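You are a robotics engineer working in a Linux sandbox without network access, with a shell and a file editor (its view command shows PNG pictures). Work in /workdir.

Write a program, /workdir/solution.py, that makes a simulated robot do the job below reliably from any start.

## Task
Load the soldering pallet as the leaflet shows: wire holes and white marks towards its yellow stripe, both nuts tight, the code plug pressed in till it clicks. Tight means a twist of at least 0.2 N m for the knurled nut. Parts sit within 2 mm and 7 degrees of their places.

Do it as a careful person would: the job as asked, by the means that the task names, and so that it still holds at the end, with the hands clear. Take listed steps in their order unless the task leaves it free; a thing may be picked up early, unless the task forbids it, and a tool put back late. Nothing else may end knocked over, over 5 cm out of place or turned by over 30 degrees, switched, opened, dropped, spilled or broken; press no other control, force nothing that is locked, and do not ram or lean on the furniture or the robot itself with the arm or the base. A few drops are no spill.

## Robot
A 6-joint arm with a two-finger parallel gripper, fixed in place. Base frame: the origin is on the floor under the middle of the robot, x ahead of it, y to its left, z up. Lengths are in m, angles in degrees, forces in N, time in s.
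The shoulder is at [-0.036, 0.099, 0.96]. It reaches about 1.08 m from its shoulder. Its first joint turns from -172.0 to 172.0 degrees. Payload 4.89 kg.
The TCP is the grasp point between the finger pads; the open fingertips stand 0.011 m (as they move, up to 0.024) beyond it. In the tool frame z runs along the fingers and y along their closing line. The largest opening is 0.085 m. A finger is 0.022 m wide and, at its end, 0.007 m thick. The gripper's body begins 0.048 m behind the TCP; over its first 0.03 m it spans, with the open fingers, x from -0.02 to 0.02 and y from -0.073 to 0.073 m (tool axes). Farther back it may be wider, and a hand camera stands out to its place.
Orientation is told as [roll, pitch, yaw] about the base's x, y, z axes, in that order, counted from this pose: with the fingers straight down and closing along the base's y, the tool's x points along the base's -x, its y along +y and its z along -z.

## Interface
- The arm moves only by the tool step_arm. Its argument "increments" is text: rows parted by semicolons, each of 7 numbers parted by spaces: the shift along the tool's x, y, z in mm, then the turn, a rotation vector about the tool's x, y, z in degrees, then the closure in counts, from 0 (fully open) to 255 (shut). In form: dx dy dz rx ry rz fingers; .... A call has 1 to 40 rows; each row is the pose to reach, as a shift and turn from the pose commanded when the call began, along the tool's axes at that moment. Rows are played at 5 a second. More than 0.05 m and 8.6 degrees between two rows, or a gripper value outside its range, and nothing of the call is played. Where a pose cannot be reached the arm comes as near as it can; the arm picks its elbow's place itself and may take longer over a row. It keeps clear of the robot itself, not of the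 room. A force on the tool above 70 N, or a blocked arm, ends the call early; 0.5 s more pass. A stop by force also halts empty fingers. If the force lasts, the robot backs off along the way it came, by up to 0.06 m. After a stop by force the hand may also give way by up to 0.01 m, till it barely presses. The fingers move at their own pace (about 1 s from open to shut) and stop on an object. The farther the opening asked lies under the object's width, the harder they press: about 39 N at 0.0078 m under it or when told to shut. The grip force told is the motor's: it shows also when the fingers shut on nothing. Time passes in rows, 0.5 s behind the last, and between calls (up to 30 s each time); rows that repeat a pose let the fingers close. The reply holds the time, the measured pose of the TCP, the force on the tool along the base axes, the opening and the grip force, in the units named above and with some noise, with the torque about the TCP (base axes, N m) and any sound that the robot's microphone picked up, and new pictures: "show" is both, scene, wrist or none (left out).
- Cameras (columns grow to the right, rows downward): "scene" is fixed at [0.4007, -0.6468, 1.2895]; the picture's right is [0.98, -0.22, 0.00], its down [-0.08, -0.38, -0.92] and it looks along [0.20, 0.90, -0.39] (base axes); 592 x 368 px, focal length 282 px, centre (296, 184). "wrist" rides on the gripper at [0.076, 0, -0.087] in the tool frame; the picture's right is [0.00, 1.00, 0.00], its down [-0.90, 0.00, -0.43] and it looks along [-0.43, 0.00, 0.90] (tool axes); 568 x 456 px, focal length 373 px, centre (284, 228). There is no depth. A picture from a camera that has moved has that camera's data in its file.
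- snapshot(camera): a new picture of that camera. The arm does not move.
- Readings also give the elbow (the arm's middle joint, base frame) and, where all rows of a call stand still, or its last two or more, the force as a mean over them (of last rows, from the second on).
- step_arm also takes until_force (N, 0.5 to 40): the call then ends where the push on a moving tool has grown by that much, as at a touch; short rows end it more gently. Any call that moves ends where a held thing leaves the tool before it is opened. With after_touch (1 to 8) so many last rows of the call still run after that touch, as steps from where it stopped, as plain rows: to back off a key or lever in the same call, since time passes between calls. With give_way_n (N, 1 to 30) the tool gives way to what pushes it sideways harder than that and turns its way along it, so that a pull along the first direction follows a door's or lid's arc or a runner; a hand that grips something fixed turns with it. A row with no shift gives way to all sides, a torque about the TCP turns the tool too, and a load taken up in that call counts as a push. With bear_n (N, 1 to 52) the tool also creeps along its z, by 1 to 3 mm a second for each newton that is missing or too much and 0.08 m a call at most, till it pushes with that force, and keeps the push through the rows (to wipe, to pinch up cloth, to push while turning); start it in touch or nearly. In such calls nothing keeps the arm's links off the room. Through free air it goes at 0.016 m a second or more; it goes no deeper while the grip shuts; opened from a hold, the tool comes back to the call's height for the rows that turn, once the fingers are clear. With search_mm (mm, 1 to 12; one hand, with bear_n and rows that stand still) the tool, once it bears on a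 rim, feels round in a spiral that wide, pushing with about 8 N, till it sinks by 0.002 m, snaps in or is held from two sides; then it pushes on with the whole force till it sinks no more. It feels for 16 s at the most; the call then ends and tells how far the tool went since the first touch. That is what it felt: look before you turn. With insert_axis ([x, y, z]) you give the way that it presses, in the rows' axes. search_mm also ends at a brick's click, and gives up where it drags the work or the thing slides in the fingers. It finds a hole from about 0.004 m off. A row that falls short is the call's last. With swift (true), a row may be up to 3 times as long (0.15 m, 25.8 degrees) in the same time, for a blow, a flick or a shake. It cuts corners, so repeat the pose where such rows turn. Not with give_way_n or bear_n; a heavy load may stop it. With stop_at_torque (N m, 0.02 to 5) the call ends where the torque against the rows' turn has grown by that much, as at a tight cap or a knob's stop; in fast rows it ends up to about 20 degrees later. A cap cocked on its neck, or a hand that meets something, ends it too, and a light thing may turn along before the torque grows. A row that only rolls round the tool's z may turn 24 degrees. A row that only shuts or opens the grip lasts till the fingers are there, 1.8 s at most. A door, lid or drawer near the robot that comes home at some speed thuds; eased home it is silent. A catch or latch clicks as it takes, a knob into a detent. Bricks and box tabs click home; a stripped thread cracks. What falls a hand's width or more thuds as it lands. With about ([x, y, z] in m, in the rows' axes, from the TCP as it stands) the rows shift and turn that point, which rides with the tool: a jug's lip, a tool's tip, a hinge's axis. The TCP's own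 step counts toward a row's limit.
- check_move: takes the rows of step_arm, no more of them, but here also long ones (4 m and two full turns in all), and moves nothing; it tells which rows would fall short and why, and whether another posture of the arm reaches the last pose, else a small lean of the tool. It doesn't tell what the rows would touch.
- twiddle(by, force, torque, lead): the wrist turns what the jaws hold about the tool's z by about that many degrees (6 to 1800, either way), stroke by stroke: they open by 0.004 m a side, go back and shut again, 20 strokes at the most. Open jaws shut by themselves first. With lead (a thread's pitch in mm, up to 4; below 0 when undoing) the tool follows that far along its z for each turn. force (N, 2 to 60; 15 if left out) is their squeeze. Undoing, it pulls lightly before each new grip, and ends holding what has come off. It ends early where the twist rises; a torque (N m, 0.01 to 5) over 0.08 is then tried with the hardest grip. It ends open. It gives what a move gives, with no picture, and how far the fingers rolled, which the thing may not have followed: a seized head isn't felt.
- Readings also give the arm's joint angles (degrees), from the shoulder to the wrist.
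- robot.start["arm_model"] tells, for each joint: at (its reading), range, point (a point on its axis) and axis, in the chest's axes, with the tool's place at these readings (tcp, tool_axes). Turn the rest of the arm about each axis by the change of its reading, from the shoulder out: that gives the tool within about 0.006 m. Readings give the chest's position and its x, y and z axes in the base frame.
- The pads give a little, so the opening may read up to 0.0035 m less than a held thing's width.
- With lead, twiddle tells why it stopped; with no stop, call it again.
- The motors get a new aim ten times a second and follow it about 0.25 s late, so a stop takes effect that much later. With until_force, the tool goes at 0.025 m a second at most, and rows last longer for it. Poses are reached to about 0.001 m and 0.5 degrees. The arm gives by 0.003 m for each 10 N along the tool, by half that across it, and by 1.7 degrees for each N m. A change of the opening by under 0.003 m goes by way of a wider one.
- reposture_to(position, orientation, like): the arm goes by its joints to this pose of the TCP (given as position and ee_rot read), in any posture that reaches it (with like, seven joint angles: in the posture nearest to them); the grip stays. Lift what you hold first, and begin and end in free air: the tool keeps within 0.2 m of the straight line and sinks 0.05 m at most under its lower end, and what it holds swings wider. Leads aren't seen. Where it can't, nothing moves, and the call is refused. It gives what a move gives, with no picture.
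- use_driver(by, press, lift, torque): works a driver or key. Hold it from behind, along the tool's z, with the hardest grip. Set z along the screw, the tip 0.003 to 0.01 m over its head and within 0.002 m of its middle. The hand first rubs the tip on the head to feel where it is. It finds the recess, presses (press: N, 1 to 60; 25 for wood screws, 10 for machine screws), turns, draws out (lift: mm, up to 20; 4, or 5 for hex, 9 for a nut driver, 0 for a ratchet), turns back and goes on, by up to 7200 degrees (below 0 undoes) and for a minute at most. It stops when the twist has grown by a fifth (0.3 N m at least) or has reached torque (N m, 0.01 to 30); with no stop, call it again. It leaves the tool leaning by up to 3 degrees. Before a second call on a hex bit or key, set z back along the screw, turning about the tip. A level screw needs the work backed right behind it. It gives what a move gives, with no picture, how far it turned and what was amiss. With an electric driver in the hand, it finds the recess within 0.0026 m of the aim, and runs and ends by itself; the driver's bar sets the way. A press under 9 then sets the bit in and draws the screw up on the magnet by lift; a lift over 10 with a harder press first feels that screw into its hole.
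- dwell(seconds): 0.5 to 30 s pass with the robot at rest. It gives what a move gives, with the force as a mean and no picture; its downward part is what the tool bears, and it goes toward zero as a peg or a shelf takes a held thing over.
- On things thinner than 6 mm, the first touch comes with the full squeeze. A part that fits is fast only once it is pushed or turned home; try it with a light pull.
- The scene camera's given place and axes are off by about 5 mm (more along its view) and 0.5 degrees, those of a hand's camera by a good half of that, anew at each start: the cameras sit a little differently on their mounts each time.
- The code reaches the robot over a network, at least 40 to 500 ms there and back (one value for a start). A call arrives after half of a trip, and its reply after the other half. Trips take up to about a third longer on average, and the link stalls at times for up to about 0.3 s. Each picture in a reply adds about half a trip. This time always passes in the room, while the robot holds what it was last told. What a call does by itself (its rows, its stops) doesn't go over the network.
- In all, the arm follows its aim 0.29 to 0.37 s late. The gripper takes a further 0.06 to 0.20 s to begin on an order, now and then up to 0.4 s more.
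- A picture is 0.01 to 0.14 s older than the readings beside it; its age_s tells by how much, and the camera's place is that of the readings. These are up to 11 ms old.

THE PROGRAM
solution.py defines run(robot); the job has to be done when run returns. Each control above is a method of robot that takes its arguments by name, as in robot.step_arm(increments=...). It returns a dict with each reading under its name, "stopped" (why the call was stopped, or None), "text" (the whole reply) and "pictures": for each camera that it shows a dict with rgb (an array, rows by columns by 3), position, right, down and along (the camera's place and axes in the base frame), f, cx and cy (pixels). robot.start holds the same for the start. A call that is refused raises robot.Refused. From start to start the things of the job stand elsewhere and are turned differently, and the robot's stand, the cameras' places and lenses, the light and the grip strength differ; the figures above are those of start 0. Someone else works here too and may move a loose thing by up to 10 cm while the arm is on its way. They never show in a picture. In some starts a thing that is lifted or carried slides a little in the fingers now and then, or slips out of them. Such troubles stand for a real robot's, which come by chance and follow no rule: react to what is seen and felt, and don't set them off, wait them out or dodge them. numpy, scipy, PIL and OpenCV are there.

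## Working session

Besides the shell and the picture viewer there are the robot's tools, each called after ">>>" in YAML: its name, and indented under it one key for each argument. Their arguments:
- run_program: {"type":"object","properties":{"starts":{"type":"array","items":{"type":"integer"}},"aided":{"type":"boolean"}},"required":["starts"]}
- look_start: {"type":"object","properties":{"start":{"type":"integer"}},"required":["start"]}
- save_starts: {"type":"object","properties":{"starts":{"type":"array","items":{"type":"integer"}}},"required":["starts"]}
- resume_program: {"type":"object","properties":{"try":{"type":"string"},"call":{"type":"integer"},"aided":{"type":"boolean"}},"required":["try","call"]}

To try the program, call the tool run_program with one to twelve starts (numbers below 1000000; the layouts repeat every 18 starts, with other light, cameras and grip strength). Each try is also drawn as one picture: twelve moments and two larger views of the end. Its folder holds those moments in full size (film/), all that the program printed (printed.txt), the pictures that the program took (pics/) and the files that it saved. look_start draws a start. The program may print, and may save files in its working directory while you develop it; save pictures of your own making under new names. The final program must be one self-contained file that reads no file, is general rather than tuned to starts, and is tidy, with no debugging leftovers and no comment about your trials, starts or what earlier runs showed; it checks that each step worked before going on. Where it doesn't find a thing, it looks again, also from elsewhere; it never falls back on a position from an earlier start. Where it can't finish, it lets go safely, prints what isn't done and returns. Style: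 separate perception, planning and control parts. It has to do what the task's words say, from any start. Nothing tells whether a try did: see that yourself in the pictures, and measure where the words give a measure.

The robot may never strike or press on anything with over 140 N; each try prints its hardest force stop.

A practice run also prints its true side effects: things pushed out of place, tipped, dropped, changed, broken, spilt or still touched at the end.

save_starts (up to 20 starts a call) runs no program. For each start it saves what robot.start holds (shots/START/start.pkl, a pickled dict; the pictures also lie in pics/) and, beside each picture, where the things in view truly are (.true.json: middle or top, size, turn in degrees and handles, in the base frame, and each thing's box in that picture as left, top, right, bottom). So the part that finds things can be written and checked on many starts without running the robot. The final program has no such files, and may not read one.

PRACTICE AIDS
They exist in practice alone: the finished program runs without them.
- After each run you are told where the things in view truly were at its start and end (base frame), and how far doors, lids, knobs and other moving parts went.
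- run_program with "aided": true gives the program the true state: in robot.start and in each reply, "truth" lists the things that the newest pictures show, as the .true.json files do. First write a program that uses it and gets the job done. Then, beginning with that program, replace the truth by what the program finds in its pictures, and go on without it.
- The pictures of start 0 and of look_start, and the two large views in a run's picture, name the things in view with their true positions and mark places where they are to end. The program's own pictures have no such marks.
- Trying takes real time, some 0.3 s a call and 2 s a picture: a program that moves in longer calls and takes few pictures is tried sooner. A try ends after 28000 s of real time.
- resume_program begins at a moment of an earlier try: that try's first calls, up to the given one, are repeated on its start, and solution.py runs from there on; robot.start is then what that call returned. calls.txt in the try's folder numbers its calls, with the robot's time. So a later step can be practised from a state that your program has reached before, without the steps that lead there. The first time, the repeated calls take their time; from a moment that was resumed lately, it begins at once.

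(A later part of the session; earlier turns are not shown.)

```bash
cd /workdir && cat dev/src/50_grip.py dev/debug.py dev/build.sh; ls runs | tail -5; ls runs/011_start4
```

```text
# ---- Grips ---------------------------------------------------------------------------

# For each part: the axes that the fingers may close along, and how far the tool may lean
# while the part goes into the pallet.
HANDLING = {TERMINAL: ((1, 0), 25), RELAY: ((1, 0), 25), BOARD: ((0, 1), 25),
            BAR: ((1, 2), 25), NUT: ((1,), 1), PLUG: ((1,), 55)}
STEEPEST = 73.0             # the farthest that the tool is ever tilted
PLAYS = (7 * MM, 4 * MM, 2.5 * MM)      # how far each open finger may stand off from a part
RISES = np.array([0, 3, 7, 12, 19, 28, 42, 60]) * MM


@dataclass
class Grips:
    """Tool poses in a part's frame, the width that each closes on, and how poorly it holds."""
    tools: np.ndarray
    widths: np.ndarray
    costs: np.ndarray


@lru_cache
def grips_of(shape):
    corners = shape.bulk.corners
    centre, size, found = corners.mean(axis=0), np.ptp(corners, axis=0), []
    for index in HANDLING[shape][0]:
        axis, face, width = np.eye(3)[index], np.minimum(size, 0.07), (shape.high - shape.low)[index]
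        face[[0, index] if shape.round else index] = 0
        contacts = np.array(list(product(*[
            (np.arange(n) - (n - 1) / 2) * side / n
            for side, n in zip(face, np.clip(np.ceil(face / (0.4 * MM)), 1, 30))])))
        margin = min(1.5 * MM, 0.25 * size.min())
        for side, tilt in product((1,) if shape.round else (1, -1), np.arange(0, 360, 7.5)):
            forward = turn(axis, tilt) @ (-Y if index == 2 else -Z)
            R = np.column_stack([np.cross(side * axis, forward), side * axis, forward])
            across, _, along = (contacts @ R).T
            step = max(MM * size.min() / 0.008 if size.min() < 0.008 else MM, np.ptp(along) / 16)
            tips = np.r_[np.arange(along.max(), along.min() + margin, -step),
                         along.max() + np.array([0.4, 1, 2, 3, 4.5]) * MM]
            for tip, aside in product(tips, np.array([0, -4, 4, -8, 8]) * MM * max(1, face.max() / 0.05)):
                held = ((np.abs(across - aside) < 0.011 - margin)
                        & (along < tip - margin) & (along > tip - 0.036))
                if held.sum() > 2 and tip - along.min() < (0.2 if shape is BAR else 0.05):
                    off_centre = np.linalg.norm(contacts[held, :2].mean(axis=0))
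                    place = centre + aside * R[:, 0] + (tip - fingertip(width)) * forward
                    place[index] = shape.middle[index]
                    found.append((pose(R, place), width, held.mean(),
                                  (off_centre / (0.012 + 0.1 * face.max())) ** 2 + 12 * abs(aside)
                                  + 0.4 * (index != HANDLING[shape][0][0])
                                  + 0.3 * ramp(tip - along.min(), 0.008, 0.0)))
    tools, widths, shares, costs = map(np.array, zip(*found))
    return Grips(tools, widths, costs - 0.8 * np.log(shares / shares.max()))


def way_out(tools):
    """The direction nearest to straight up in which open fingers slide off a part."""
    closing = tools[..., :3, 1]
    return unit(Z - closing[..., 2:] * closing)


def drag_out(tools):
    """The level move that draws a finger out from under a part that has been let go."""
    closing = tools[..., :3, 1]
    return -0.035 * unit(closing * [1, 1, 0]) * np.sign(closing[..., 2:]) * (np.abs(closing[..., 2:]) > 0.25)


def lowest_of_hand(tools, gap, ups):
    """The height of the hand's lowest point along each `up`."""
    spheres = hand_spheres(round(gap, 4))
    local = np.einsum("nij,ni->nj", tools[:, :3, :3], ups)
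    return (local @ spheres[:, :3].T - spheres[:, 3]).min(axis=1) + np.sum(tools[:, :3, 3] * ups, axis=1)


def tilt_cost(tilt):
    return np.where(tilt < STEEPEST, 0.5 * (tilt / 45) ** 2 + ramp(tilt, 55, STEEPEST), np.inf)


def tightness(room, wanted=3 * MM):
    return np.where(room > 0.15 * MM, 1.5 * ramp(room, wanted, 0) ** 2, np.inf)


@lru_cache
def lay_downs(shape):
    """For each way to lie and each grip: the cost of setting the part down so, and its rotation.

    The part may lean when it is let go, as long as it then falls the right way. It may lean
    farther where the upper finger can pull it over."""
    grips, options = grips_of(shape), []
    weighed = shape.corners - shape.bulk.sphere[0]
    for up in shape.rests:
        back = -grips.tools[:, :3, 2]
        sides = np.array([side for side in BOX_RESTS if abs(side @ up) < 0.5])
        towards = sides[np.argmax(back @ sides.T, axis=1)]

        def leaning(lean):
            ups = np.cos(np.radians(lean)) * up + np.sin(np.radians(lean)) * towards
            return ups, -(ups @ weighed.T).min(axis=1)

        costs, best = np.full(len(back), np.inf), np.zeros((len(back), 3))
        heights = np.array([leaning(lean)[1] for lean in range(91)])
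        tipping = np.cumprod(heights > np.maximum.accumulate(heights) - 0.03 * MM, axis=0).sum(axis=0) - 5
        tipping += 15 * (shape is BAR) * (np.abs(grips.tools[:, :3, 1] @ up) > 0.9)
        for lean in range(0, 75, 5):
            ups = leaning(lean)[0]
            tilt, lift = angle(back, ups), np.zeros(len(back))
            fall = heights[lean] - heights[0]
            stable = (lean < tipping - 6) & (tilt < STEEPEST) & (fall < (0.03 if shape is BOARD else 0.008))
            for width in np.unique(grips.widths[stable]):
                mine = stable & (grips.widths == width)
                lift[mine] = lowest_of_hand(grips.tools[mine], width + 2 * PLAYS[-1], ups[mine])
            room = lift - (ups @ shape.corners.T).min(axis=1)
            cost = np.where(stable, tilt_cost(tilt) + tightness(room)
                            + 0.3 * (lean > 0) + 4 * (lean / np.maximum(tipping, 1)) ** 2, np.inf)
            best[cost < costs], costs = ups[cost < costs], np.minimum(cost, costs)
        options.append((up, costs, best))
    return options


def ranked(costs, surcharge, batch=60):
    """Yields (total, index) from the least total up; surcharges are worked out only as needed."""
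    order, waiting = np.argsort(costs), []
    order = order[np.isfinite(costs[order])]
    for first in range(0, len(order), batch):
        some = order[first:first + batch]
        waiting = sorted(waiting + [entry for entry in zip(costs[some] + surcharge(some), some)
                                    if np.isfinite(entry[0])])
        while waiting and waiting[0][0] <= costs[some[-1]]:
            yield waiting.pop(0)
    yield from waiting


@dataclass
class Plan:
    """How a part is picked up, and where it is let go."""
    start: np.ndarray       # the part's pose now
    grip: np.ndarray        # the tool's pose in the part's frame
    width: float
    play: float             # how far the fingers stand off before they close
    end: np.ndarray         # the part's pose when it is let go
    end_play: float
    final: bool             # whether that is its place in the pallet
    cost: float


class Planner:
    """Chooses grips, and places to set parts down, among the things on the table."""

    def __init__(self, mover, fixed):
        self.mover, self.fixed = mover, fixed

    def access(self, tools, widths, things, part=None, plays=PLAYS):
        """The cost of getting the fingers in and out at these poses, and the play to do it with."""
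        costs, chosen = np.full(len(tools), np.inf), np.zeros(len(tools))
        around, own = obstacles_of(things) + self.fixed, obstacles_of([part] if part else [])
        for width in np.unique(widths):
            floor = lowest_of_hand(tools, width, np.tile(Z, (len(tools), 1))) - TABLE
            mine = np.flatnonzero((widths == width) & (floor > 0))
            shut = self.mover.room(tools[mine], width, around + [floor_at(TABLE - 0.005)], far=0.006)
            mine, shut = mine[shut > 0], shut[shut > 0]
            paths = shifted(tools[mine, None], RISES[:, None] * way_out(tools[mine])[:, None])
            for play in plays:
                if len(mine):
                    room = self.mover.room(paths, width + 2 * play, around + own, far=0.006)
                    room = room.reshape(len(mine), -1).min(axis=1)
                    cost = (tightness(floor[mine]) + tightness(np.minimum(room, shut))
                            + 0.3 * ramp(room, 0.006, 0.003) + 10 * (plays[0] - play))
                    better = cost < costs[mine]
                    costs[mine[better]], chosen[mine[better]] = cost[better], play
        return costs, chosen

    def _pickups(self, part, things, grip_costs, grip_surcharge=np.zeros_like):
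        """Yields (cost, the part's pose, the grip's index, play), the best first."""
        grips, T = grips_of(part.shape), part.pose
        if part.shape.round:
            T = T @ pose(turn(Z, np.degrees(np.arctan2(T[2, 1], T[2, 0]))))
        starts, usable = T @ part.shape.twins, np.flatnonzero(np.isfinite(grip_costs))
        tools = (starts[:, None] @ grips.tools[usable]).reshape(-1, 4, 4)
        index, plays = np.tile(usable, len(starts)), np.zeros(len(tools))
        joints, reachable, _ = self.mover.kinematics.solve(tools)
        costs = (grips.costs[index] + grip_costs[index] + tilt_cost(angle(tools[:, :3, 2], -Z))
                 + 0.1 * (joints[:, 5] / 180) ** 2 + np.where(reachable, 0, np.inf))

        def surcharge(some):
            cost = grip_surcharge(index[some]).astype(float)
            open_ = some[np.isfinite(cost)]
            extra, plays[open_] = self.access(tools[open_], grips.widths[index[open_]], things, part)
            cost[np.isfinite(cost)] += extra
            return cost

        for cost, i in ranked(costs, surcharge):
            yield cost, starts[i // len(usable)], index[i], plays[i]

    def direct(self, part, goal, things):
        """A plan that takes the part straight to its place, or None."""
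        grips = grips_of(part.shape)
        lean = angle(grips.tools[:, :3, 2], -Z)
        ends, around = goal @ part.shape.twins[::3 if part.shape.round else 1], near(things, goal[:3, 3], 0.25)
        arrivals = {}

        def arrival(indices):
            new = np.setdiff1d(indices, list(arrivals)).astype(int)
            tools = (ends[:, None] @ grips.tools[new]).reshape(-1, 4, 4)
            costs, plays = self.access(tools, np.tile(grips.widths[new], len(ends)), around, plays=PLAYS[1:])
            costs += 0.2 * (self.mover.kinematics.solve(tools)[0][:, 5] / 180) ** 2
            for column, i in enumerate(new):
                row = costs[column::len(new)].argmin()
                arrivals[i] = costs[column::len(new)][row], ends[row], plays[column::len(new)][row]
            return np.array([arrivals[i][0] for i in indices])

        lean_costs = np.where(lean < HANDLING[part.shape][1], lean / 25, np.inf)
        for cost, start, i, play in self._pickups(part, things, lean_costs, arrival):
            return Plan(start, grips.tools[i], grips.widths[i], play, *arrivals[i][1:], True, cost)
        return None

    def aside(self, part, things, surfaces):
        """A plan that sets the part down on a free surface, as upright as it can; or None."""
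        grips, options = grips_of(part.shape), lay_downs(part.shape)
        costs = np.array([cost + angle(up, Z) / 12 for up, cost, _ in options])
        tried = []
        for cost, start, i, play in self._pickups(part, things, costs.min(axis=0)):
            up, _, ups = options[costs[:, i].argmin()]
            if any(turn_between(grips.tools[i], other) < 1 for other in tried):
                continue
            tried.append(grips.tools[i])
            end = self.berth(Thing(part.shape, start), grips.tools[i], grips.widths[i], ups[i], things, surfaces)
            if end:
                return Plan(start, grips.tools[i], grips.widths[i], play, *end, False, cost)
            if len(tried) > 12:
                break
        return None

    def berth(self, part, grip, width, up, things, surfaces):
        """A free place for a part that is let go with that direction up: its pose and the play."""
        shape = part.shape
        turns = pose(turn(Z, np.arange(0.0, 360, 15)) @ turn_onto(up, Z)) @ pose(position=-shape.middle)
        turns[:, 2, 3] -= apply(turns[0], shape.corners)[:, 2].min()
        along = np.linspace(-1, 1, 21) * shape.high[0] if shape is BAR else np.zeros(1)
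        needed = (shape.high[1] if shape is BAR else shape.radius) + 0.006 + 0.012 * (np.abs(along) < 0.02)
        ends, spare = [], []
        for surface in surfaces:
            ends.append(shifted(turns, surface.spots[:, None]).reshape(-1, 4, 4))
            spare.append((surface.space(apply(ends[-1], shape.middle + np.outer(along, X))) - needed).min(axis=1))
        ends, spare = np.concatenate(ends)[np.concatenate(spare) > 0], np.concatenate(spare)
        tools = ends @ grip
        if not len(tools):
            return None
        joints, reachable, _ = self.mover.kinematics.solve(tools)
        far = np.linalg.norm((ends[:, :3, 3] - self.mover.kinematics.shoulder)[:, :2], axis=1)
        costs = (2 * ramp(spare[spare > 0], 0.025, 0) ** 2 + 2 * distance(ends, part.pose)
                 + 2 * ramp(far, 0.8, 0.95) + 0.5 * ramp(np.abs(joints[:, 4] - 90), 40, 70)
                 + self.mover.effort(part.pose @ grip, tools) / 300 + np.where(reachable, 0, np.inf))
        costs[np.argsort(costs)[1500:]] = np.inf
        plays, drags = np.zeros(len(ends)), drag_out(tools)
        least = tightness(lowest_of_hand((turns @ grip)[:1], width, Z[None])[0])

        def surcharge(some):
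            widths = np.full(len(some), width)
            cost, plays[some] = self.access(tools[some], widths, things, plays=PLAYS[-1:] if drags.any() else PLAYS)
            for share in (0.5, 1.0) if drags.any() else ():
                cost = np.maximum(cost, self.access(shifted(tools[some], share * drags[some]),
                                                    widths, things, plays=PLAYS[-1:])[0])
            return cost - least

        for _, i in ranked(costs, surcharge):
            return ends[i], plays[i]
        return None




# ---- dev only: logging
import pickle as _pk, time as _time, traceback as _tb
_LOG={'views':[],'truth':{}}
_TN={'clamp bar':'clamp bar','board':'relay board','knurled nut':'knurled nut','screw terminal':'screw terminal','relay':'cube relay','code plug':'code plug','pallet':'soldering pallet'}
_J=[None]
def _say(*a): print('%6.0f'%_J[0].worker.arm.reply['clock'],*a,flush=True)
def _mm(v): return '(%s)'%' '.join('%.1f'%(x*1000) for x in v)
def _rv(T): return '[%s]'%' '.join('%.1f'%x for x in Rotation.from_matrix(T[:3,:3]).as_rotvec(degrees=True))
def _truth(shape,T):
    ts=[t for t in (_J[0].worker.arm.reply.get('truth') or []) if t['name']==_TN.get(shape.name)]
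    if not ts: return ''
    c=apply(T,shape.middle); t=min(ts,key=lambda t:np.linalg.norm(c-t['centre']))
    return ' true:%s tilt %s/%.0f yaw %s/%.1f'%(_mm(c-t['centre']),t.get('tilt'),angle(T[:3,2],Z),t.get('yaw'),np.degrees(np.arctan2(T[1,0],T[0,0])))
def _wrap(owner,name,after=None,before=None):
    f=getattr(owner,name) if not isinstance(owner,dict) else owner[name]
    def g(*a,**k):
        if before: before(*a,**k)
        r=f(*a,**k)
        if after: after(r,*a,**k)
        return r
    if isinstance(owner,dict): owner[name]=g
    else: setattr(owner,name,g)
def _view(r,w):
    p=dict(w.arm.reply['pictures']['wrist']); p['rgb']=cv2.imencode('.png',p['rgb'])[1]; r.n=len(_LOG['views'])
    _LOG['views'].append(dict(pic=p,tool=r.tool,gap=r.gap,mount=w.camera.mount.copy(),gains=w.camera.gains,light=w.camera.table_light,truth=w.arm.reply.get('truth'),held=w.held and (w.held.shape.name,w.held.pose.copy()),things=[(t.shape.name,t.pose.copy()) for t in w.scene.things],clock=w.arm.reply['clock']))
_wrap(Worker,'view',_view)
G=globals()
_wrap(G,'identify',lambda r,t,v,s:_say('identify',t.shape.name,'v%s'%[x.n for x in v],'lead %.2f'%r[1],*(('e%.2f a%.2f'%(r[0].edges,r[0].area),'at',_mm(apply(r[0].pose,t.shape.middle)-_J[0].scene.pallet.pose[:3,3]),'tilt %.0f'%angle(r[0].pose[:3,2],Z),_truth(t.shape,r[0].pose)) if r[0] else ('NONE',))))
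_wrap(G,'find_in_hand',lambda r,h,v:_say(' in hand v%d e%.2f a%.2f moved'%(v.n,r.edges,r.area),_mm(apply(r.pose,h.shape.middle)-h.centre),_rv(r.pose@inverse(h.pose)),'gap %.1f'%(v.gap*1000),_truth(h.shape,v.tool@r.pose)))
def _plan(w,part,p):
    _say(' pick','D' if p.final else 'A%.0f'%angle(p.end[:3,2],Z),'c%.1f w%.0f tip%s tilt %.0f>%.0f play %.0f/%.0f'%(p.cost,p.width*1000,_mm(apply(p.grip,fingertip(p.width)*Z)),angle((p.start@p.grip)[:3,2],-Z),angle((p.end@p.grip)[:3,2],-Z),p.play*1000,p.end_play*1000))
_wrap(Worker,'pick_up',lambda r,w,part,p:_say(' lifted gap %.1f grip %.0f'%(w.arm.gap*1000,w.arm.reply['grip_force'])),_plan)
_SEAT=[None]
_wrap(Worker,'bring_to',lambda r,w,p:_SEAT.__setitem__(0,r))
def _state(w):
    s=''
    if w.held and _SEAT[0] is not None:
        D=inverse(_J[0].scene.pallet.pose)[:3,:3]; T=w.arm.pose@w.held.pose; s='off%s %s'%(_mm(D@(T-_SEAT[0])[:3,3]),_rv(pose(D)@T@inverse(_SEAT[0])@pose(D.T)))
    return s+' F%s gap %.1f'%(np.round(w.arm.force,1).tolist(),w.arm.gap*1000)
def _extra(t): return ' | '.join(l for l in t.split('\n') if l and not any(l.startswith(k) for k in ('clock','position','ee_rot','wrist_','finger_gap','grip_force','joint ang','elbow','chest','mean force','truth')))[:330]
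_wrap(Worker,'bring_to',lambda r,w,p:_say(' over',_state(w)))
_wrap(Arm,'feel',lambda r,a,*x,**k:r and _say('  touch',_state(_J[0].worker),'short %.1f'%(distance(a.pose,x[0])*1000),'' if 'changed by as much' in str(a.reply['stopped']) else a.reply['stopped']))
_wrap(Arm,'bear',lambda r,a,*x,**k:_say('  bear',_state(_J[0].worker),_extra(a.reply['text'])))
_wrap(Arm,'twiddle',lambda r,a,*x,**k:_say('  twiddle',_state(_J[0].worker),a.reply['stopped'],_extra(a.reply['text'])))
_wrap(Worker,'let_go',lambda r,w,p:_SEAT.__setitem__(0,None),lambda w,p:_say(' let go',_state(w)))
def _snd(r,a,*x,**k):
    for key in r:
        if 'sound' in key and r[key]: _say('  SOUND',key,r[key])
_read0=Arm._read
def _read1(self,reply):
    _read0(self,reply)
    if _J[0]: _snd(reply,self)
    return reply
Arm._read=_read1
_mp=Scene.move_pallet
def _mp1(s,T):
    d=inverse(s.pallet.pose)@T
    if distance(d,pose())>.0003 or turn_between(d,pose())>.12: _say('  pallet moved',_mm(d[:3,3]),_rv(d))
    _mp(s,T)
Scene.move_pallet=_mp1
_wrap(Scene,'take_stock',lambda r,s,v,**k:_say('stock v%d-%d'%(v[0].n,v[-1].n),' '.join('%s:%.2f'%(t.shape.name.split()[-1],t.merit) for t in s.loose if t.shape in SIGNS),'missing',[sh.name for sh in SIGNS if s.missing(sh)]+[sh.name for sh in FURNISHINGS if not s.parts(sh)]))
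_wrap(G,'recheck',lambda r,t,v,s:(r is None or len(v)==1 and r.edges+r.area<1.1) and _say('  recheck',t.shape.name,[x.n for x in v],r and 'e%.2f a%.2f view %.2f'%(r.edges,r.area,r.in_view)))
_ref=refine
def refine(shape,T,views,*a,**k):
    f=_ref(shape,T,views,*a,**k)
    import sys
    who=sys._getframe(1).f_code.co_name
    if who in('confirm','seated'): _say(' confirm',shape.name,'v%s e%.2f a%.2f off'%([v.n for v in views],f.edges,f.area),_mm((inverse(T)@f.pose)[:3,3]),_rv(inverse(T)@f.pose),_truth(shape,T))
    if who=='follow_pallet' and f.edges<.6: _say('  pallet e%.2f'%f.edges,[v.n for v in views])
    return f
def run(robot):
    t0=_time.process_time(); j=Job(robot); _J[0]=j
    try: j.run()
    except Exception: print(_tb.format_exc()[-1500:])
    finally:
        _pk.dump(_LOG['views'],open('views.pkl','wb')); print('cpu %.0f s, %d views, clock %.0f'%(_time.process_time()-t0,len(_LOG['views']),j.worker.arm.reply['clock']))
#!/bin/bash
cd /workdir; cat dev/src/*.py "$@" > solution.py; python3 -c "import ast;ast.parse(open('solution.py').read())"
010_start30
010_start31
010_start33
010_start34
011_start4
calls.txt
film
film.png
pics
printed.txt
solution.py
views.pkl
```

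```bash
cd /workdir && cut -c1-260 runs/011_start4/printed.txt | head -230
```

```text
    45   pallet moved (0.9 -4.3 -0.0) [-0.0 0.0 -0.0]
    45 stock v1-8 bar:1.69 board:1.66 board:1.65 board:1.64 nut:1.83 nut:1.69 terminal:1.98 terminal:1.64 terminal:1.53 relay:1.36 relay:1.32 relay:1.32 plug:1.36 missing []
    89 identify screw terminal v[14, 15, 16] lead 0.32 e0.91 a0.91 at (-213.2 271.6 11.2) tilt 0  true:(-0.2 0.5 0.2) tilt 0/0 yaw -56.0/-56.4
    89  pick D c1.3 w12 tip(0.0 0.0 8.3) tilt 0>0 play 7/4
   110  lifted gap 12.7 grip 15
   113  in hand v18 e0.95 a0.88 moved (-0.4 0.0 0.7) [0.0 2.6 0.1] gap 12.7  true:(0.0 0.6 -0.6) tilt 0/3 yaw -90.0/-90.0
   117  in hand v19 e0.90 a0.88 moved (0.1 -0.0 -0.1) [-0.0 0.3 -0.1] gap 12.7  true:(0.1 0.8 -0.7) tilt 2/0 yaw -90.0/-89.9
   120  over off(0.1 0.6 8.5) [-0.3 -0.1 0.4] F[-0.2, 0.2, 0.3] gap 12.7
   122   touch off(-0.8 0.3 4.7) [-0.3 -0.1 0.4] F[-0.5, -0.5, 0.5] gap 12.7 short 7.7 
   131   bear off(-0.4 0.4 -0.6) [-0.7 -1.8 0.3] F[-0.3, -0.6, 7.6] gap 12.7 joints allow a turn about the tool's z of: [230.0, -110.0] | the tool went since the first touch: [0.0001, 0.0008, -0.0049] | stopped in row 4: it sank and bears again, or is held fro
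   132  let go off(-0.6 0.3 0.8) [-0.8 -1.8 0.3] F[-1.4, -0.2, -0.9] gap 12.7
   150  confirm screw terminal v[20, 21, 22] e0.85 a0.89 off (-0.3 0.7 0.4) [1.8 0.7 -0.0]  true:(-0.0 0.0 0.0) tilt 0/0 yaw -90.0/-90.0
   162 identify screw terminal v[23, 24, 25] lead 0.29 e0.84 a0.84 at (116.0 98.4 11.1) tilt 0  true:(0.0 0.4 0.1) tilt 0/0 yaw -153.0/-153.0
   162  pick D c1.3 w12 tip(0.0 0.0 8.3) tilt 0>0 play 7/4
Setback: the screw terminal has slipped out of the fingers.
   198 stock v27-30 bar:1.69 board:1.66 board:1.65 board:1.64 nut:1.83 nut:1.69 terminal:1.53 relay:1.36 relay:1.32 relay:1.32 plug:1.36 terminal:1.89 missing []
   213 identify screw terminal v[31, 32, 33] lead 0.39 e0.89 a0.89 at (116.3 97.6 11.3) tilt 0  true:(0.3 -0.3 0.3) tilt 0/0 yaw -153.0/-153.0
   213  pick D c1.3 w12 tip(0.0 0.0 8.3) tilt 0>0 play 7/4
   237  lifted gap 12.3 grip 18
   240  in hand v35 e0.81 a0.91 moved (-0.6 -0.0 0.4) [0.0 2.4 -0.1] gap 12.3  true:(0.1 -0.1 -0.2) tilt 1/3 yaw -90.0/-90.0
   244  in hand v36 e0.80 a0.61 moved (0.0 -0.1 -0.0) [-0.1 0.6 -0.1] gap 12.3  true:(0.2 0.1 -0.7) tilt 2/1 yaw -90.0/-89.8
   247  over off(0.9 0.6 8.2) [0.1 -0.1 0.1] F[-0.9, 0.0, 0.2] gap 12.3
   249   touch off(0.5 0.6 5.2) [0.1 -0.1 0.1] F[0.2, 1.1, 0.2] gap 12.3 short 8.2 
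   257   bear off(-1.0 -0.3 -0.5) [0.5 -0.8 0.0] F[-1.0, -0.2, 7.1] gap 12.3 joints allow a turn about the tool's z of: [230.0, -110.0] | the tool went since the first touch: [-0.0009, 0.0015, -0.0007] | stopped in row 4: it sank and bears again, or is held fr
   276   bear off(-0.0 0.6 0.1) [0.9 -0.4 -0.0] F[-0.1, -0.3, 7.6] gap 12.3 joints allow a turn about the tool's z of: [230.0, -110.0] | the tool went since the first touch: [0.0004, -0.0012, -0.0009]
   276  let go off(0.0 0.5 0.2) [0.9 -0.5 -0.1] F[-0.4, 5.3, 4.7] gap 12.3
   294  confirm screw terminal v[37, 38, 39] e0.81 a0.86 off (0.3 0.2 0.4) [-0.5 0.2 -0.2]  true:(-0.0 -0.1 0.0) tilt 0/0 yaw -90.0/-90.0
   310 identify screw terminal v[40, 41, 42] lead 0.40 e0.87 a0.92 at (-193.9 132.0 11.2) tilt 0  true:(0.1 -0.1 0.2) tilt 0/0 yaw 162.0/162.2
   310  pick D c1.3 w12 tip(0.0 0.0 8.3) tilt 0>0 play 7/4
   334  lifted gap 12.5 grip 16
   338  in hand v44 e0.82 a0.91 moved (1.8 0.1 -0.4) [0.0 1.3 0.1] gap 12.5  true:(-0.3 -1.7 3.0) tilt 1/1 yaw -90.0/-90.3
   342  in hand v45 e0.90 a0.52 moved (-0.4 0.0 0.4) [0.0 0.5 0.1] gap 12.5  true:(-0.1 -1.2 3.0) tilt 1/1 yaw -90.0/-89.8
   345  over off(-0.3 0.2 8.4) [0.2 0.2 0.2] F[-0.2, -0.7, 3.0] gap 12.5
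   346   touch off(-0.3 0.3 8.3) [0.2 0.2 0.2] F[-0.2, 0.5, 0.9] gap 12.5 short 11.3 
   350   bear off(0.8 -0.4 2.4) [0.5 -0.3 -0.3] F[-0.8, -0.6, 6.6] gap 12.5 joints allow a turn about the tool's z of: [240.0, -100.0] | the tool went since the first touch: [-0.0006, -0.0008, -0.006] | stopped in row 4: it sank and bears again, or is held fro
   358   bear off(1.3 0.5 2.4) [0.2 0.5 0.4] F[-0.4, 0.0, 7.8] gap 12.5 joints allow a turn about the tool's z of: [240.0, -100.0] | the tool went since the first touch: [0.0006, -0.001, 0.0002] | stopped in row 4: it sank and bears again, or is held from two 
   366   bear off(1.3 -0.4 2.4) [1.6 0.6 -0.4] F[-1.4, 0.1, 7.4] gap 12.5 joints allow a turn about the tool's z of: [240.0, -100.0] | the tool went since the first touch: [-0.0015, 0.0, 0.0002] | stopped in row 4: it sank and bears again, or is held from two 
Setback: the screw terminal doesn't go in.
   372  in hand v46 e1.00 a0.93 moved (-3.2 0.0 4.6) [0.0 2.3 0.0] gap 12.5  true:(1.6 1.0 -2.5) tilt 0/2 yaw -165.0/-164.8
   379   touch off(267.8 11.0 -15.7) [0.1 -0.3 -74.8] F[-0.8, -0.2, 0.0] gap 12.5 short 2.3 
   380  let go off(267.8 11.0 -15.7) [0.1 -0.3 -74.8] F[-0.6, 0.1, 0.8] gap 12.5
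   394 stock v47-50 bar:1.69 board:1.66 board:1.65 board:1.64 nut:1.83 nut:1.69 relay:1.36 relay:1.32 relay:1.32 plug:1.36 terminal:0.00 missing []
   410 identify screw terminal v[51, 52, 53] lead 0.28 e0.83 a0.90 at (-11.6 -340.1 11.2) tilt 0  true:(0.4 -0.4 0.2) tilt 0/0 yaw -165.0/-164.8
   410  pick D c1.3 w12 tip(0.0 0.0 8.3) tilt 0>0 play 7/4
   428  lifted gap 12.4 grip 15
   432  in hand v55 e0.80 a0.92 moved (-0.0 -0.0 0.4) [-0.0 2.4 0.1] gap 12.4  true:(-0.3 0.2 0.1) tilt 0/3 yaw -90.0/-90.0
   436  in hand v56 e0.95 a0.67 moved (-0.9 -0.1 1.3) [-0.1 0.2 -0.2] gap 12.4  true:(0.3 1.6 -1.6) tilt 2/1 yaw -90.0/-89.6
   439  over off(-0.1 0.2 8.3) [0.2 0.2 0.0] F[0.8, 1.4, -0.5] gap 12.4
   441   touch off(-0.3 0.3 4.5) [0.2 0.2 0.0] F[-0.2, 0.4, 0.6] gap 12.4 short 7.5 
   443   bear off(-1.0 0.5 -1.6) [0.1 -0.0 0.0] F[-1.4, 1.8, 5.6] gap 12.4 joints allow a turn about the tool's z of: [240.0, -100.0] | the tool went since the first touch: [0.0002, 0.0008, -0.0058] | stopped in row 4: it sank and bears again, or is held from 
   444  let go off(-1.0 0.5 -0.8) [0.0 0.1 0.0] F[0.9, 0.2, -0.7] gap 12.4
   462   pallet moved (-0.4 0.1 0.0) [-0.0 -0.0 -0.1]
   462  confirm screw terminal v[57, 58, 59] e0.77 a0.82 off (0.1 0.0 0.5) [-0.2 1.1 -0.2]  true:(0.0 -0.0 0.0) tilt 0/0 yaw -90.0/-90.0
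   478 identify relay v[60, 61, 62] lead 0.93 e0.87 a0.52 at (-201.3 80.1 11.5) tilt 0  true:(-0.2 0.0 0.5) tilt 0/0 yaw 54.0/54.1
   478  pick D c1.2 w19 tip(0.0 -0.1 8.3) tilt 0>0 play 7/4
   500  lifted gap 19.0 grip 16
   506  in hand v64 e0.89 a0.50 moved (-0.6 -0.1 -0.3) [-0.1 0.5 -0.1] gap 19.0  true:(-0.0 -0.4 0.1) tilt 0/1 yaw -90.0/-89.9
   506   pallet moved (-0.4 -0.1 0.0) [-0.0 0.0 0.0]
   510  in hand v65 e0.88 a0.39 moved (1.0 0.0 -1.2) [0.1 -0.1 -0.1] gap 19.0  true:(-0.2 0.1 1.0) tilt 0/0 yaw -90.0/-89.8
   513  over off(-0.5 -0.0 8.3) [-0.1 0.1 -0.3] F[0.8, 0.7, -0.3] gap 19.0
   515   touch off(-0.3 -0.0 1.2) [-0.1 0.1 -0.3] F[-0.8, 0.8, 0.6] gap 19.0 short 4.2 
   515  let go off(-0.3 -0.0 1.2) [-0.1 0.1 -0.3] F[-0.8, 0.8, 0.6] gap 19.0
   530   pallet moved (0.6 -0.1 -0.0) [0.0 -0.0 0.0]
   530  confirm relay v[66, 67, 68] e0.74 a0.52 off (-0.4 0.3 0.7) [1.0 -0.1 -1.0]  true:(-0.2 -0.3 -0.0) tilt 0/0 yaw -90.0/-90.0
   542 identify relay v[69, 70, 71] lead 1.09 e0.87 a0.72 at (71.4 174.4 11.7) tilt 0  true:(0.3 0.2 0.7) tilt 0/0 yaw -73.0/-72.8
   542  pick D c1.2 w19 tip(0.0 -0.1 8.3) tilt 0>0 play 7/4
   570  lifted gap 18.7 grip 16
   572  in hand v73 e0.78 a0.55 moved (0.4 0.1 0.2) [0.2 0.7 0.2] gap 18.7  true:(0.3 0.1 0.4) tilt 0/0 yaw -90.0/-89.9
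   572   pallet moved (-0.3 0.1 0.0) [0.0 -0.0 -0.0]
   576  in hand v74 e0.89 a0.35 moved (0.2 0.0 -0.2) [-0.1 -0.1 0.1] gap 18.7  true:(0.3 -1.2 0.9) tilt 1/0 yaw -90.0/-89.9
   579  over off(-0.5 0.4 7.5) [0.3 0.1 -0.2] F[0.2, 0.3, -1.0] gap 18.7
   580   touch off(0.1 0.4 5.9) [0.2 0.1 -0.2] F[-0.1, -2.0, -0.7] gap 18.7 short 8.9 
   587   bear off(0.9 -0.3 1.0) [0.4 0.6 0.3] F[0.2, -0.4, 7.3] gap 19.2 joints allow a turn about the tool's z of: [240.0, -110.0] | the tool went since the first touch: [-0.0008, -0.001, -0.0046] | stopped in row 4: it sank and bears again, or is held from t
   598   bear off(1.4 -0.1 0.5) [0.7 0.1 0.0] F[-0.5, 0.6, 7.4] gap 19.2 joints allow a turn about the tool's z of: [240.0, -110.0] | the tool went since the first touch: [-0.0003, -0.0002, -0.0002] | stopped in row 4: it sank and bears again, or is held from 
   606   bear off(0.6 0.2 0.2) [0.6 -0.6 0.0] F[-0.5, 0.1, 7.7] gap 18.7 joints allow a turn about the tool's z of: [240.0, -110.0] | the tool went since the first touch: [0.0005, 0.001, -0.0002] | stopped in row 4: it sank and bears again, or is held from two
Setback: the relay doesn't go in.
   612  in hand v75 e0.88 a0.66 moved (-1.5 0.1 1.0) [0.1 0.2 0.1] gap 18.7  true:(-0.1 1.2 -0.8) tilt 1/0 yaw -90.0/-89.8
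   619   touch off(-220.4 -124.8 -6.5) [0.2 -0.2 0.2] F[1.2, 0.3, 0.7] gap 18.7 short 3.6 
   620  let go off(-220.4 -124.9 -6.5) [0.1 -0.2 0.2] F[0.3, -0.2, 1.0] gap 18.7
   634 stock v76-79 bar:1.69 board:1.66 board:1.65 board:1.64 nut:1.83 nut:1.69 relay:1.32 plug:1.36 relay:0.00 missing []
   648 identify relay v[80, 81, 82] lead 0.94 e0.84 a0.53 at (-198.0 -33.9 11.6) tilt 0  true:(-0.0 0.1 0.6) tilt 0/0 yaw 144.0/143.6
   648  pick D c1.2 w19 tip(0.0 -0.1 8.3) tilt 0>0 play 7/4
   672  lifted gap 18.8 grip 16
   677  in hand v84 e0.80 a0.56 moved (0.8 0.1 1.3) [0.1 0.5 0.3] gap 18.8  true:(0.2 -0.6 1.3) tilt 0/1 yaw -90.0/-90.6
   681  in hand v85 e0.86 a0.33 moved (0.2 0.0 -0.4) [-0.1 -0.5 0.1] gap 18.8  true:(0.0 -1.5 2.2) tilt 1/0 yaw -90.0/-90.1
   684  over off(0.8 -0.5 7.2) [-0.0 -0.1 -0.1] F[-0.4, -0.1, 0.9] gap 18.8
   686   touch off(0.8 -0.2 2.1) [-0.0 -0.1 -0.1] F[0.3, -0.5, 0.5] gap 18.8 short 5.1 
   692   bear off(1.3 -0.4 2.1) [0.8 1.1 -0.1] F[-0.1, -0.8, 7.5] gap 18.8 joints allow a turn about the tool's z of: [240.0, -110.0] | the tool went since the first touch: [-0.0005, -0.0015, 0.0002] | stopped in row 4: it sank and bears again, or is held from
   708   bear off(-0.6 0.5 1.0) [0.5 0.4 0.1] F[-0.2, -0.7, 7.7] gap 19.1 joints allow a turn about the tool's z of: [240.0, -110.0] | the tool went since the first touch: [0.0008, 0.0023, -0.0012] | stopped in row 4: it sank and bears again, or is held from t
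   714   bear off(0.2 -0.2 0.5) [1.3 1.3 0.1] F[-1.3, -0.4, 7.2] gap 19.1 joints allow a turn about the tool's z of: [240.0, -110.0] | the tool went since the first touch: [-0.0011, -0.0013, -0.0001] | stopped in row 4: it sank and bears again, or is held from
Setback: the relay doesn't go in.
   719  in hand v86 e0.86 a0.56 moved (-1.2 0.1 1.3) [0.1 1.4 0.0] gap 19.1  true:(-0.7 1.2 -0.5) tilt 2/1 yaw -75.0/-75.4
   726   touch off(20.4 84.9 -14.4) [0.1 -0.3 15.2] F[0.8, 0.6, 1.6] gap 19.1 short 3.6 
   727  let go off(20.4 84.9 -14.4) [0.1 -0.3 15.2] F[0.7, -0.5, 0.8] gap 19.1
   740 stock v87-90 bar:1.69 board:1.66 board:1.65 board:1.64 nut:1.83 nut:1.69 plug:1.36 relay:0.00 relay:0.00 missing []
   756 identify relay v[91, 92, 93] lead 0.78 e0.85 a0.67 at (-109.9 220.1 19.5) tilt 0  true:(0.1 -0.1 0.5) tilt 0/0 yaw -90.0/-89.4
   756  pick D c1.2 w19 tip(0.0 -0.1 8.3) tilt 0>0 play 7/4
   779  lifted gap 18.8 grip 16
   782  in hand v95 e0.83 a0.56 moved (0.8 0.1 -1.2) [0.0 1.3 0.3] gap 18.8  true:(-0.7 -0.9 1.7) tilt 1/1 yaw -90.0/-90.5
   782   pallet moved (0.0 -0.3 -0.0) [-0.0 -0.0 -0.0]
   786  in hand v96 e0.85 a0.44 moved (-0.3 0.0 0.4) [-0.1 -0.1 0.1] gap 18.8  true:(-0.1 -0.3 1.2) tilt 1/0 yaw -90.0/-90.7
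   789  over off(-0.1 0.4 8.2) [0.1 0.0 -0.2] F[-0.3, -0.3, -0.3] gap 18.8
   791   touch off(0.4 0.1 5.7) [0.1 0.0 -0.2] F[0.7, -0.1, -0.2] gap 18.8 short 8.7 
   799   bear off(0.5 0.6 1.0) [-0.0 0.8 -0.3] F[0.2, -0.4, 7.5] gap 18.8 joints allow a turn about the tool's z of: [240.0, -110.0] | the tool went since the first touch: [0.0006, -0.0009, 0.0001] | stopped in row 4: it sank and bears again, or is held from t
   806   bear off(0.1 0.2 1.0) [1.0 0.8 -0.4] F[-1.6, 0.2, 7.5] gap 18.8 joints allow a turn about the tool's z of: [240.0, -110.0] | the tool went since the first touch: [-0.0013, 0.0006, 0.0001] | stopped in row 4: it sank and bears again, or is held from tw
   813   bear off(0.6 0.2 0.9) [1.5 1.7 -0.3] F[0.2, -0.8, 7.5] gap 18.8 joints allow a turn about the tool's z of: [240.0, -110.0] | the tool went since the first touch: [-0.0004, -0.001, 0.0002] | stopped in row 4: it sank and bears again, or is held from tw
Setback: the relay doesn't go in.
   819  in hand v97 e0.80 a0.53 moved (-0.5 0.0 0.3) [0.1 0.9 -0.1] gap 18.8  true:(0.1 0.4 0.3) tilt 1/1 yaw -59.0/-59.8
   826   touch off(-219.9 -125.1 -5.3) [-0.1 0.2 30.3] F[0.5, 1.0, 0.5] gap 18.8 short 4.7 
   826  let go off(-219.8 -125.1 -5.3) [-0.1 0.1 30.3] F[-0.4, 0.4, 0.8] gap 18.8
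   841 stock v98-101 bar:1.69 board:1.66 board:1.65 board:1.64 nut:1.83 nut:1.69 plug:1.36 relay:0.00 relay:0.00 missing []
   855 identify relay v[102, 103, 104] lead 0.74 e0.84 a0.39 at (100.3 -21.5 11.7) tilt 0  true:(0.0 0.4 0.7) tilt 0/0 yaw -75.0/-74.3
   855  pick D c1.2 w19 tip(0.0 -0.1 8.3) tilt 0>0 play 7/4
   880  lifted gap 18.4 grip 17
   882  in hand v106 e0.78 a0.56 moved (0.2 0.1 -0.6) [0.1 0.2 0.1] gap 18.4  true:(-0.1 -0.9 1.1) tilt 0/1 yaw -90.0/-90.2
   882   pallet moved (-0.2 0.3 0.0) [-0.0 -0.0 0.0]
   886  in hand v107 e0.77 a0.34 moved (0.2 0.0 -0.3) [-0.0 -0.3 -0.0] gap 18.4  true:(0.1 -1.3 2.1) tilt 1/0 yaw -90.0/-90.2
   889  over off(-0.3 0.1 8.0) [0.1 0.2 -0.2] F[0.1, -0.6, 0.2] gap 18.4
   890   touch off(0.0 0.4 7.1) [0.2 0.2 -0.2] F[0.4, 0.4, -0.6] gap 18.4 short 10.1 
   893   bear off(0.6 0.4 1.7) [0.1 -0.3 -0.2] F[-1.2, -1.7, 6.5] gap 18.4 joints allow a turn about the tool's z of: [230.0, -110.0] | the tool went since the first touch: [-0.0004, 0.0, -0.005] | stopped in row 4: it sank and bears again, or is held from two
   899   bear off(1.2 -0.2 1.8) [1.1 0.3 -0.2] F[-0.6, -0.5, 7.2] gap 18.4 joints allow a turn about the tool's z of: [230.0, -110.0] | the tool went since the first touch: [-0.001, -0.001, 0.0002] | stopped in row 4: it sank and bears again, or is held from t
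   917   bear off(0.4 -0.2 0.7) [-0.7 -1.2 -0.1] F[-0.0, -0.4, 7.6] gap 18.4 joints allow a turn about the tool's z of: [230.0, -110.0] | the tool went since the first touch: [0.0011, 0.0017, -0.001]
   918  let go off(0.4 -0.1 0.7) [-0.8 -1.3 -0.1] F[-0.7, -5.3, 4.6] gap 18.4
   937  confirm relay v[108, 109, 110] e0.80 a0.54 off (-0.2 0.5 0.9) [0.9 -0.1 0.2]  true:(-0.4 -0.1 0.0) tilt 0/0 yaw -90.0/-90.0
   949 identify relay v[111, 112, 113] lead 1.08 e0.87 a0.78 at (-110.1 219.7 19.7) tilt 0  true:(-0.4 -0.4 0.7) tilt 0/0 yaw -59.0/-59.5
   949  pick D c1.2 w19 tip(0.0 -0.1 8.3) tilt 0>0 play 7/4
   976  lifted gap 18.8 grip 16
   979  in hand v115 e0.85 a0.55 moved (1.4 0.1 -0.5) [0.1 0.8 0.1] gap 18.8  true:(0.1 -1.2 1.8) tilt 0/0 yaw -90.0/-90.3
   984  in hand v116 e0.88 a0.50 moved (-0.5 0.0 0.6) [0.0 -0.2 -0.0] gap 18.8  true:(0.3 -0.8 1.4) tilt 1/0 yaw -90.0/-90.2
   986  over off(0.6 -0.1 7.6) [-0.1 0.3 0.2] F[0.2, 0.5, 0.6] gap 18.8
   989   touch off(0.5 -0.2 1.2) [-0.2 0.3 0.2] F[-0.7, -0.8, 1.3] gap 18.8 short 4.2 
   989  let go off(0.5 -0.2 1.2) [-0.2 0.3 0.2] F[-0.7, -0.8, 1.3] gap 18.8
  1006  confirm relay v[117, 118, 119] e0.78 a0.48 off (0.2 0.2 0.8) [0.9 -0.3 0.5]  true:(-0.4 -0.2 0.0) tilt 0/0 yaw -90.0/-90.0
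  1021 identify board v[120, 121, 122] lead 0.18 e0.94 a0.71 at (-109.6 -41.4 13.8) tilt 0  true:(0.2 0.4 -0.2) tilt 0/0 yaw -88.0/-88.0
  1021  pick D c0.9 w46 tip(0.0 0.0 -4.3) tilt 0>0 play 7/4
  1043  lifted gap 46.3 grip 16
  1046  in hand v124 e0.91 a0.84 moved (0.3 0.1 0.0) [-0.6 0.2 0.2] gap 46.3  true:(-0.2 -0.3 -0.2) tilt 1/0 yaw -90.0/-90.2
  1048  in hand v125 e0.95 a0.84 moved (0.0 0.0 -0.0) [-0.2 0.1 -0.1] gap 46.3  true:(-0.2 -0.3 0.2) tilt 0/0 yaw -90.0/-90.1
  1051  over off(-0.7 -0.7 10.7) [0.1 0.1 -0.1] F[0.2, -0.6, -0.4] gap 46.3
  1054   touch off(-0.2 -0.6 0.3) [0.1 0.1 -0.1] F[1.8, -0.4, 1.4] gap 46.3 short 3.4 
  1054  let go off(-0.2 -0.6 0.3) [0.1 0.1 -0.1] F[1.8, -0.4, 1.4] gap 46.3
  1069  confirm board v[126, 127, 128] e0.94 a0.53 off (0.0 -0.2 0.2) [0.1 0.1 0.0]  true:(-0.3 -0.1 -0.2) tilt 0/0 yaw -90.0/-90.1
  1081 identify board v[129, 130, 131] lead 0.20 e0.93 a0.75 at (-112.0 38.5 13.8) tilt 0  true:(0.5 0.4 -0.2) tilt 0/0 yaw 92.0/92.0
  1081  pick D c0.9 w46 tip(0.0 0.0 -4.3) tilt 0>0 play 7/4
  1106  lifted gap 45.9 grip 16
  1113  in hand v133 e0.90 a0.82 moved (0.3 0.1 0.4) [-0.0 -0.7 -0.6] gap 45.9  true:(-0.1 0.4 0.1) tilt 1/1 yaw -89.0/-89.4
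  1113   pallet moved (0.3 0.4 0.0) [0.0 -0.0 0.1]
  1115  in hand v134 e0.94 a0.81 moved (-0.0 0.0 0.1) [-0.1 0.0 -0.0] gap 45.9  true:(-0.1 0.5 0.3) tilt 0/0 yaw -90.0/-89.9
  1118  over off(0.1 0.0 11.3) [-0.1 0.0 -0.4] F[-0.2, -0.3, -0.8] gap 45.9
  1121   touch off(-0.4 0.0 -0.1) [-0.1 0.0 -0.4] F[0.5, -1.1, 0.3] gap 45.9 short 3.0 
  1121  let go off(-0.4 0.0 -0.1) [-0.1 0.0 -0.4] F[0.5, -1.1, 0.3] gap 45.9
  1136   pallet moved (-0.2 -0.2 -0.0) [0.0 0.0 -0.1]
  1136  confirm board v[135, 136, 137] e0.94 a0.59 off (0.1 0.2 0.2) [0.1 0.2 -0.4]  true:(-0.3 -0.2 -0.2) tilt 0/0 yaw -90.0/-90.1
  1148 identify board v[138, 139, 140] lead 0.21 e0.91 a0.74 at (-115.2 118.4 13.7) tilt 0  true:(-0.5 0.3 -0.3) tilt 0/0 yaw -88.0/-88.0
  1148  pick D c0.9 w46 tip(0.0 0.0 -4.3) tilt 0>0 play 7/4
  1166  lifted gap 45.7 grip 16
  1168  in hand v142 e0.92 a0.80 moved (-0.1 0.1 0.2) [0.5 -0.3 -0.1] gap 45.7  true:(-0.3 -0.2 -0.5) tilt 1/1 yaw -90.0/-89.8
  1171  in hand v143 e0.91 a0.81 moved (0.2 0.0 -0.2) [0.1 0.2 -0.0] gap 45.7  true:(0.4 -0.0 -0.1) tilt 0/0 yaw -90.0/-89.7
  1174  over off(0.1 -0.0 11.8) [0.3 0.3 0.3] F[-0.5, -0.2, 0.5] gap 45.7
  1177   touch off(-0.3 -0.3 0.4) [0.2 0.3 0.2] F[0.8, 0.0, -0.3] gap 45.7 short 3.4 
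  1177  let go off(-0.3 -0.3 0.4) [0.2 0.3 0.2] F[0.8, 0.0, -0.3] gap 45.7
  1192  confirm board v[144, 145, 146] e0.92 a0.55 off (-0.0 -0.2 0.2) [0.1 0.1 0.1]  true:(-0.1 -0.0 -0.2) tilt 0/0 yaw -90.0/-90.1
  1204 identify clamp bar v[147, 148, 149] lead 0.37 e0.87 a0.68 at (-44.1 -196.9 20.9) tilt 1  true:(-0.1 0.1 -0.1) tilt 0/1 yaw 0.0/-180.0
  1204  pick D c1.6 w18 tip(0.0 0.0 6.2) tilt 1>0 play 7/4
  1227  lifted gap 18.0 grip 17
  1231  in hand v151 e0.98 a0.26 moved (-0.0 0.1 -0.9) [0.1 0.1 -0.0] gap 18.0  true:(-0.5 0.0 1.3) tilt 1/0 yaw 90.0/-89.6
  1231   pallet moved (-0.1 -0.5 0.0) [0.0 -0.0 0.0]
  1234  in hand v152 e1.00 a0.65 moved (-0.0 -0.0 -0.0) [-0.0 0.1 -0.0] gap 18.0  true:(-0.6 -0.2 0.9) tilt 1/0 yaw 90.0/-89.8
  1237  over off(0.1 0.0 18.7) [-0.1 0.1 -0.2] F[0.5, -0.3, -0.3] gap 18.0
  1241   touch off(-0.3 0.1 0.9) [-0.1 0.4 -0.1] F[-0.1, 0.1, -0.5] gap 18.0 short 3.9 
  1241  let go off(-0.3 0.1 0.9) [-0.1 0.4 -0.1] F[-0.1, 0.1, -0.5] gap 18.0
  1260  confirm clamp bar v[153, 154, 155] e0.81 a0.68 off (-0.4 -0.1 0.5) [1.2 -0.1 -0.1]  true:(-0.4 0.2 -0.4) tilt 0/0 yaw 90.0/-90.1
  1274 identify knurled nut v[156, 157, 158] lead 0.37 e0.77 a0.91 at (-102.6 -155.2 6.2) tilt 0  true:(0.0 -0.1 0.2) tilt 0/0 yaw -34.0/38.7
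  1274  pick D c0.0 w26 tip(-0.0 0.0 3.0) tilt 0>0 play 7/4
  1294  lifted gap 26.0 grip 16
  1298  in hand v160 e0.87 a0.91 moved (0.1 0.1 0.2) [0.2 2.4 -0.1] gap 26.0  true:(-0.5 0.1 -0.9) tilt 0/2 yaw -28.0/89.7
  1298   pallet moved (0.4 -0.0 0.0) [0.0 -0.0 -0.0]
  1300  in hand v161 e0.83 a0.92 moved (0.0 0.0 -0.0) [0.1 0.5 -0.1] gap 26.0  true:(-0.4 0.3 -0.3) tilt 3/1 yaw -28.0/90.1
  1303  over off(0.8 -0.4 9.3) [-0.0 -0.1 0.1] F[-0.4, 0.0, -1.1] gap 26.0
  1305   touch off(0.4 -0.2 5.6) [-0.1 -0.1 0.1] F[0.2, 0.8, -0.6] gap 26.0 short 8.6 
  1372   twiddle off(-1.2 0.2 0.8) [8.3 0.8 149.7] F[-0.1, -0.0, -0.0] gap 39.1 None fingers rolled: 1110.0 | strokes: 7
  1438   twiddle off(-0.5 0.1 -2.1) [7.7 0.2 149.9] F[0.0, 0.2, 0.0] gap 38.4 None fingers rolled: 900.0 | strokes: 6
  1504   twiddle off(0.8 0.7 -2.4) [7.5 -0.6 150.6] F[-0.3, 0.0, -0.5] gap 38.4 None fingers rolled: 900.0 | strokes: 6
  1592   twiddle off(-1.2 0.4 -2.2) [-4.9 -0.2 -105.8] F[-0.2, -0.2, -0.4] gap 39.0 None fingers rolled: 796.0 | strokes: 8
  1645   twiddle off(-1.0 -0.7 -2.8) [-3.4 -0.3 -87.4] F[0.0, 0.1, -0.0] gap 39.0 the twist at the wrist rose to the torque asked for fingers rolled: 316.0 | strokes: 7 | stopped: the twist at the wrist rose to the torque asked for
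  1645  let go off(-1.0 -0.7 -2.8) [-3.4 -0.3 -87.4] F[0.0, 0.1, -0.0] gap 39.0
  1663   pallet moved (-0.4 -0.2 -0.0) [-0.0 -0.0 0.0]
  1663  confirm knurled nut v[162, 163, 164] e0.78 a0.69 off (-0.1 0.5 -1.7) [1.9 -1.0 4.6]  true:(-0.4 0.1 0.9) tilt 0/0 yaw -147.0/-90.1
Setback: the knurled nut doesn't sit right.
  1677 stock v165-168 nut:1.69 plug:1.36 nut:0.00 missing []
  1691 identify knurled nut v[169, 170, 171] lead 0.44 e0.91 a0.89 at (120.6 -252.1 6.2) tilt 0  true:(0.0 0.0 0.2) tilt 0/0 yaw 115.0/24.9
  1691  pick D c2.5 w26 tip(-8.0 0.0 8.0) tilt 0>0 play 7/4
  1712  lifted gap 26.0 grip 16
  1717  in hand v173 e0.83 a0.90 moved (-0.2 0.1 1.1) [0.1 3.4 -0.0] gap 26.0  true:(0.0 0.0 -0.2) tilt 1/3 yaw 63.0/90.2
  1720  in hand v174 e0.77 a0.92 moved (-0.6 0.0 0.7) [-0.0 -0.3 -0.0] gap 26.0  true:(0.5 1.1 -1.1) tilt 3/0 yaw 63.0/90.2
  1723  over off(-0.6 -0.3 10.7) [0.3 0.1 0.4] F[-1.7, 1.4, 6.8] gap 26.0
  1724   touch off(0.4 0.3 8.1) [0.2 0.1 0.4] F[0.1, 0.1, 0.0] gap 26.0 short 11.1 
  1746   twiddle off(2.5 5.3 5.2) [-1.5 0.0 -29.5] F[0.2, 0.0, 0.1] gap 0.0 the grip shut on nothing fingers rolled: 210.0 | strokes: 2 | stopped: the grip shut on nothing
  1746  let go off(2.5 5.3 5.2) [-1.5 0.0 -29.5] F[0.2, 0.0, 0.1] gap 0.0
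  1763  confirm knurled nut v[175, 176, 177] e0.76 a0.89 off (0.1 0.7 -1.4) [3.6 -1.1 -14.5]  true:(-0.3 0.2 0.9) tilt 0/0 yaw -147.0/-90.1
  1775 identify knurled nut v[178, 179, 180] lead 0.02 NONE
Setback: the knurled nut is not where it was thought to be.
  1788 stock v181-184 plug:1.36 nut:1.76 missing []
  1808 identify knurled nut v[185, 186, 187] lead 0.43 e0.77 a0.92 at (-7.8 96.9 50.3) tilt 0  true:(-0.3 0.1 -0.7) tilt 2/0 yaw -118.0/4.1
  1808  pick D c0.1 w26 tip(-0.0 0.0 3.0) tilt 0>0 play 7/4
  1834  lifted gap 25.9 grip 16
  1837  in hand v189 e0.81 a0.97 moved (0.6 0.0 -0.7) [0.0 5.6 -0.0] gap 25.9  true:(0.1 -1.0 0.9) tilt 2/6 yaw -116.0/89.7
  1837   pallet moved (-0.2 0.5 0.0) [-0.0 0.0 0.0]
  1839  in hand v190 e0.87 a0.95 moved (1.1 0.0 -1.3) [-0.0 0.7 0.0] gap 25.9  true:(0.3 -1.4 1.4) tilt 3/1 yaw -116.0/89.8
  1842  over off(-0.2 0.3 9.4) [0.1 0.0 -0.3] F[0.4, -0.8, 2.5] gap 25.9
  1844   touch off(-1.0 0.4 7.8) [0.0 0.0 -0.3] F[-0.1, -0.4, 0.0] gap 25.9 short 10.8 
  1910   twiddle off(-4.4 2.8 17.6) [13.6 -0.1 128.8] F[-0.1, -0.0, 0.1] gap 39.2 None fingers rolled: 1130.0 | strokes: 7
  1912   twiddle off(-4.6 3.1 19.7) [13.6 -0.1 128.8] F[0.1, 0.2, 1.1] gap 0.0 the jaws are shut, and hold nothing fingers rolled: 0.0 | strokes: 0 | stopped: the jaws are shut, and hold nothing
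  1912  let go off(-4.6 3.1 19.7) [13.6 -0.1 128.8] F[0.1, 0.2, 1.1] gap 0.0
  1928   pallet moved (0.2 -0.4 -0.0) [-0.0 -0.0 0.0]
  1928  confirm knurled nut v[191, 192, 193] e0.26 a-0.01 off (-2.6 -0.0 -0.4) [1.1 9.8 -1.0]  true:(3.5 -11.8 -7.0) tilt 2/0 yaw -160.0/-90.0
Setback: the knurled nut doesn't sit right.
  1942   recheck knurled nut [196, 195, 197, 194] None
  1942 stock v194-197 plug:1.36 nut:1.74 missing []
  1961 identify knurled nut v[198, 199, 200] lead 0.45 e0.78 a0.87 at (-8.7 -112.3 58.0) tilt 0  true:(-0.1 -0.1 -0.0) tilt 2/0 yaw -160.0/22.1
  1961  pick D c0.0 w26 tip(-0.0 0.0 3.0) tilt 0>0 play 7/4
  1984  lifted gap 25.5 grip 17
  1986  in hand v202 e0.89 a0.94 moved (1.2 0.1 -1.1) [0.2 5.5 -0.0] gap 25.5  true:(-0.4 -0.8 1.0) tilt 2/5 yaw -128.0/89.6
  1986   pallet moved (-0.3 0.3 -0.0) [-0.0 0.0 -0.0]
  1989  in hand v203 e0.83 a0.93 moved (1.0 0.0 -1.1) [0.0 0.7 -0.0] gap 25.5  true:(-0.7 -1.9 1.7) tilt 4/1 yaw -129.0/89.6
  1992  over off(0.1 -0.5 9.4) [-0.1 -0.3 0.2] F[1.3, 0.3, 2.9] gap 25.5
  1993   touch off(-0.0 -0.8 8.8) [-0.2 -0.2 0.1] F[0.3, 0.5, 0.3] gap 25.5 short 11.8 
  2049   twiddle off(-0.9 -1.2 18.7) [-6.0 -0.2 -50.2] F[-0.1, 0.2, 0.8] gap 0.0 the grip shut on nothing fingers rolled: 770.0 | strokes: 5 | stopped: the grip shut on nothing
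  2049  let go off(-0.9 -1.2 18.7) [-6.0 -0.2 -50.2] F[-0.1, 0.2, 0.8] gap 0.0
  2064   pallet moved (0.3 -0.2 -0.0) [-0.0 0.0 0.0]
```

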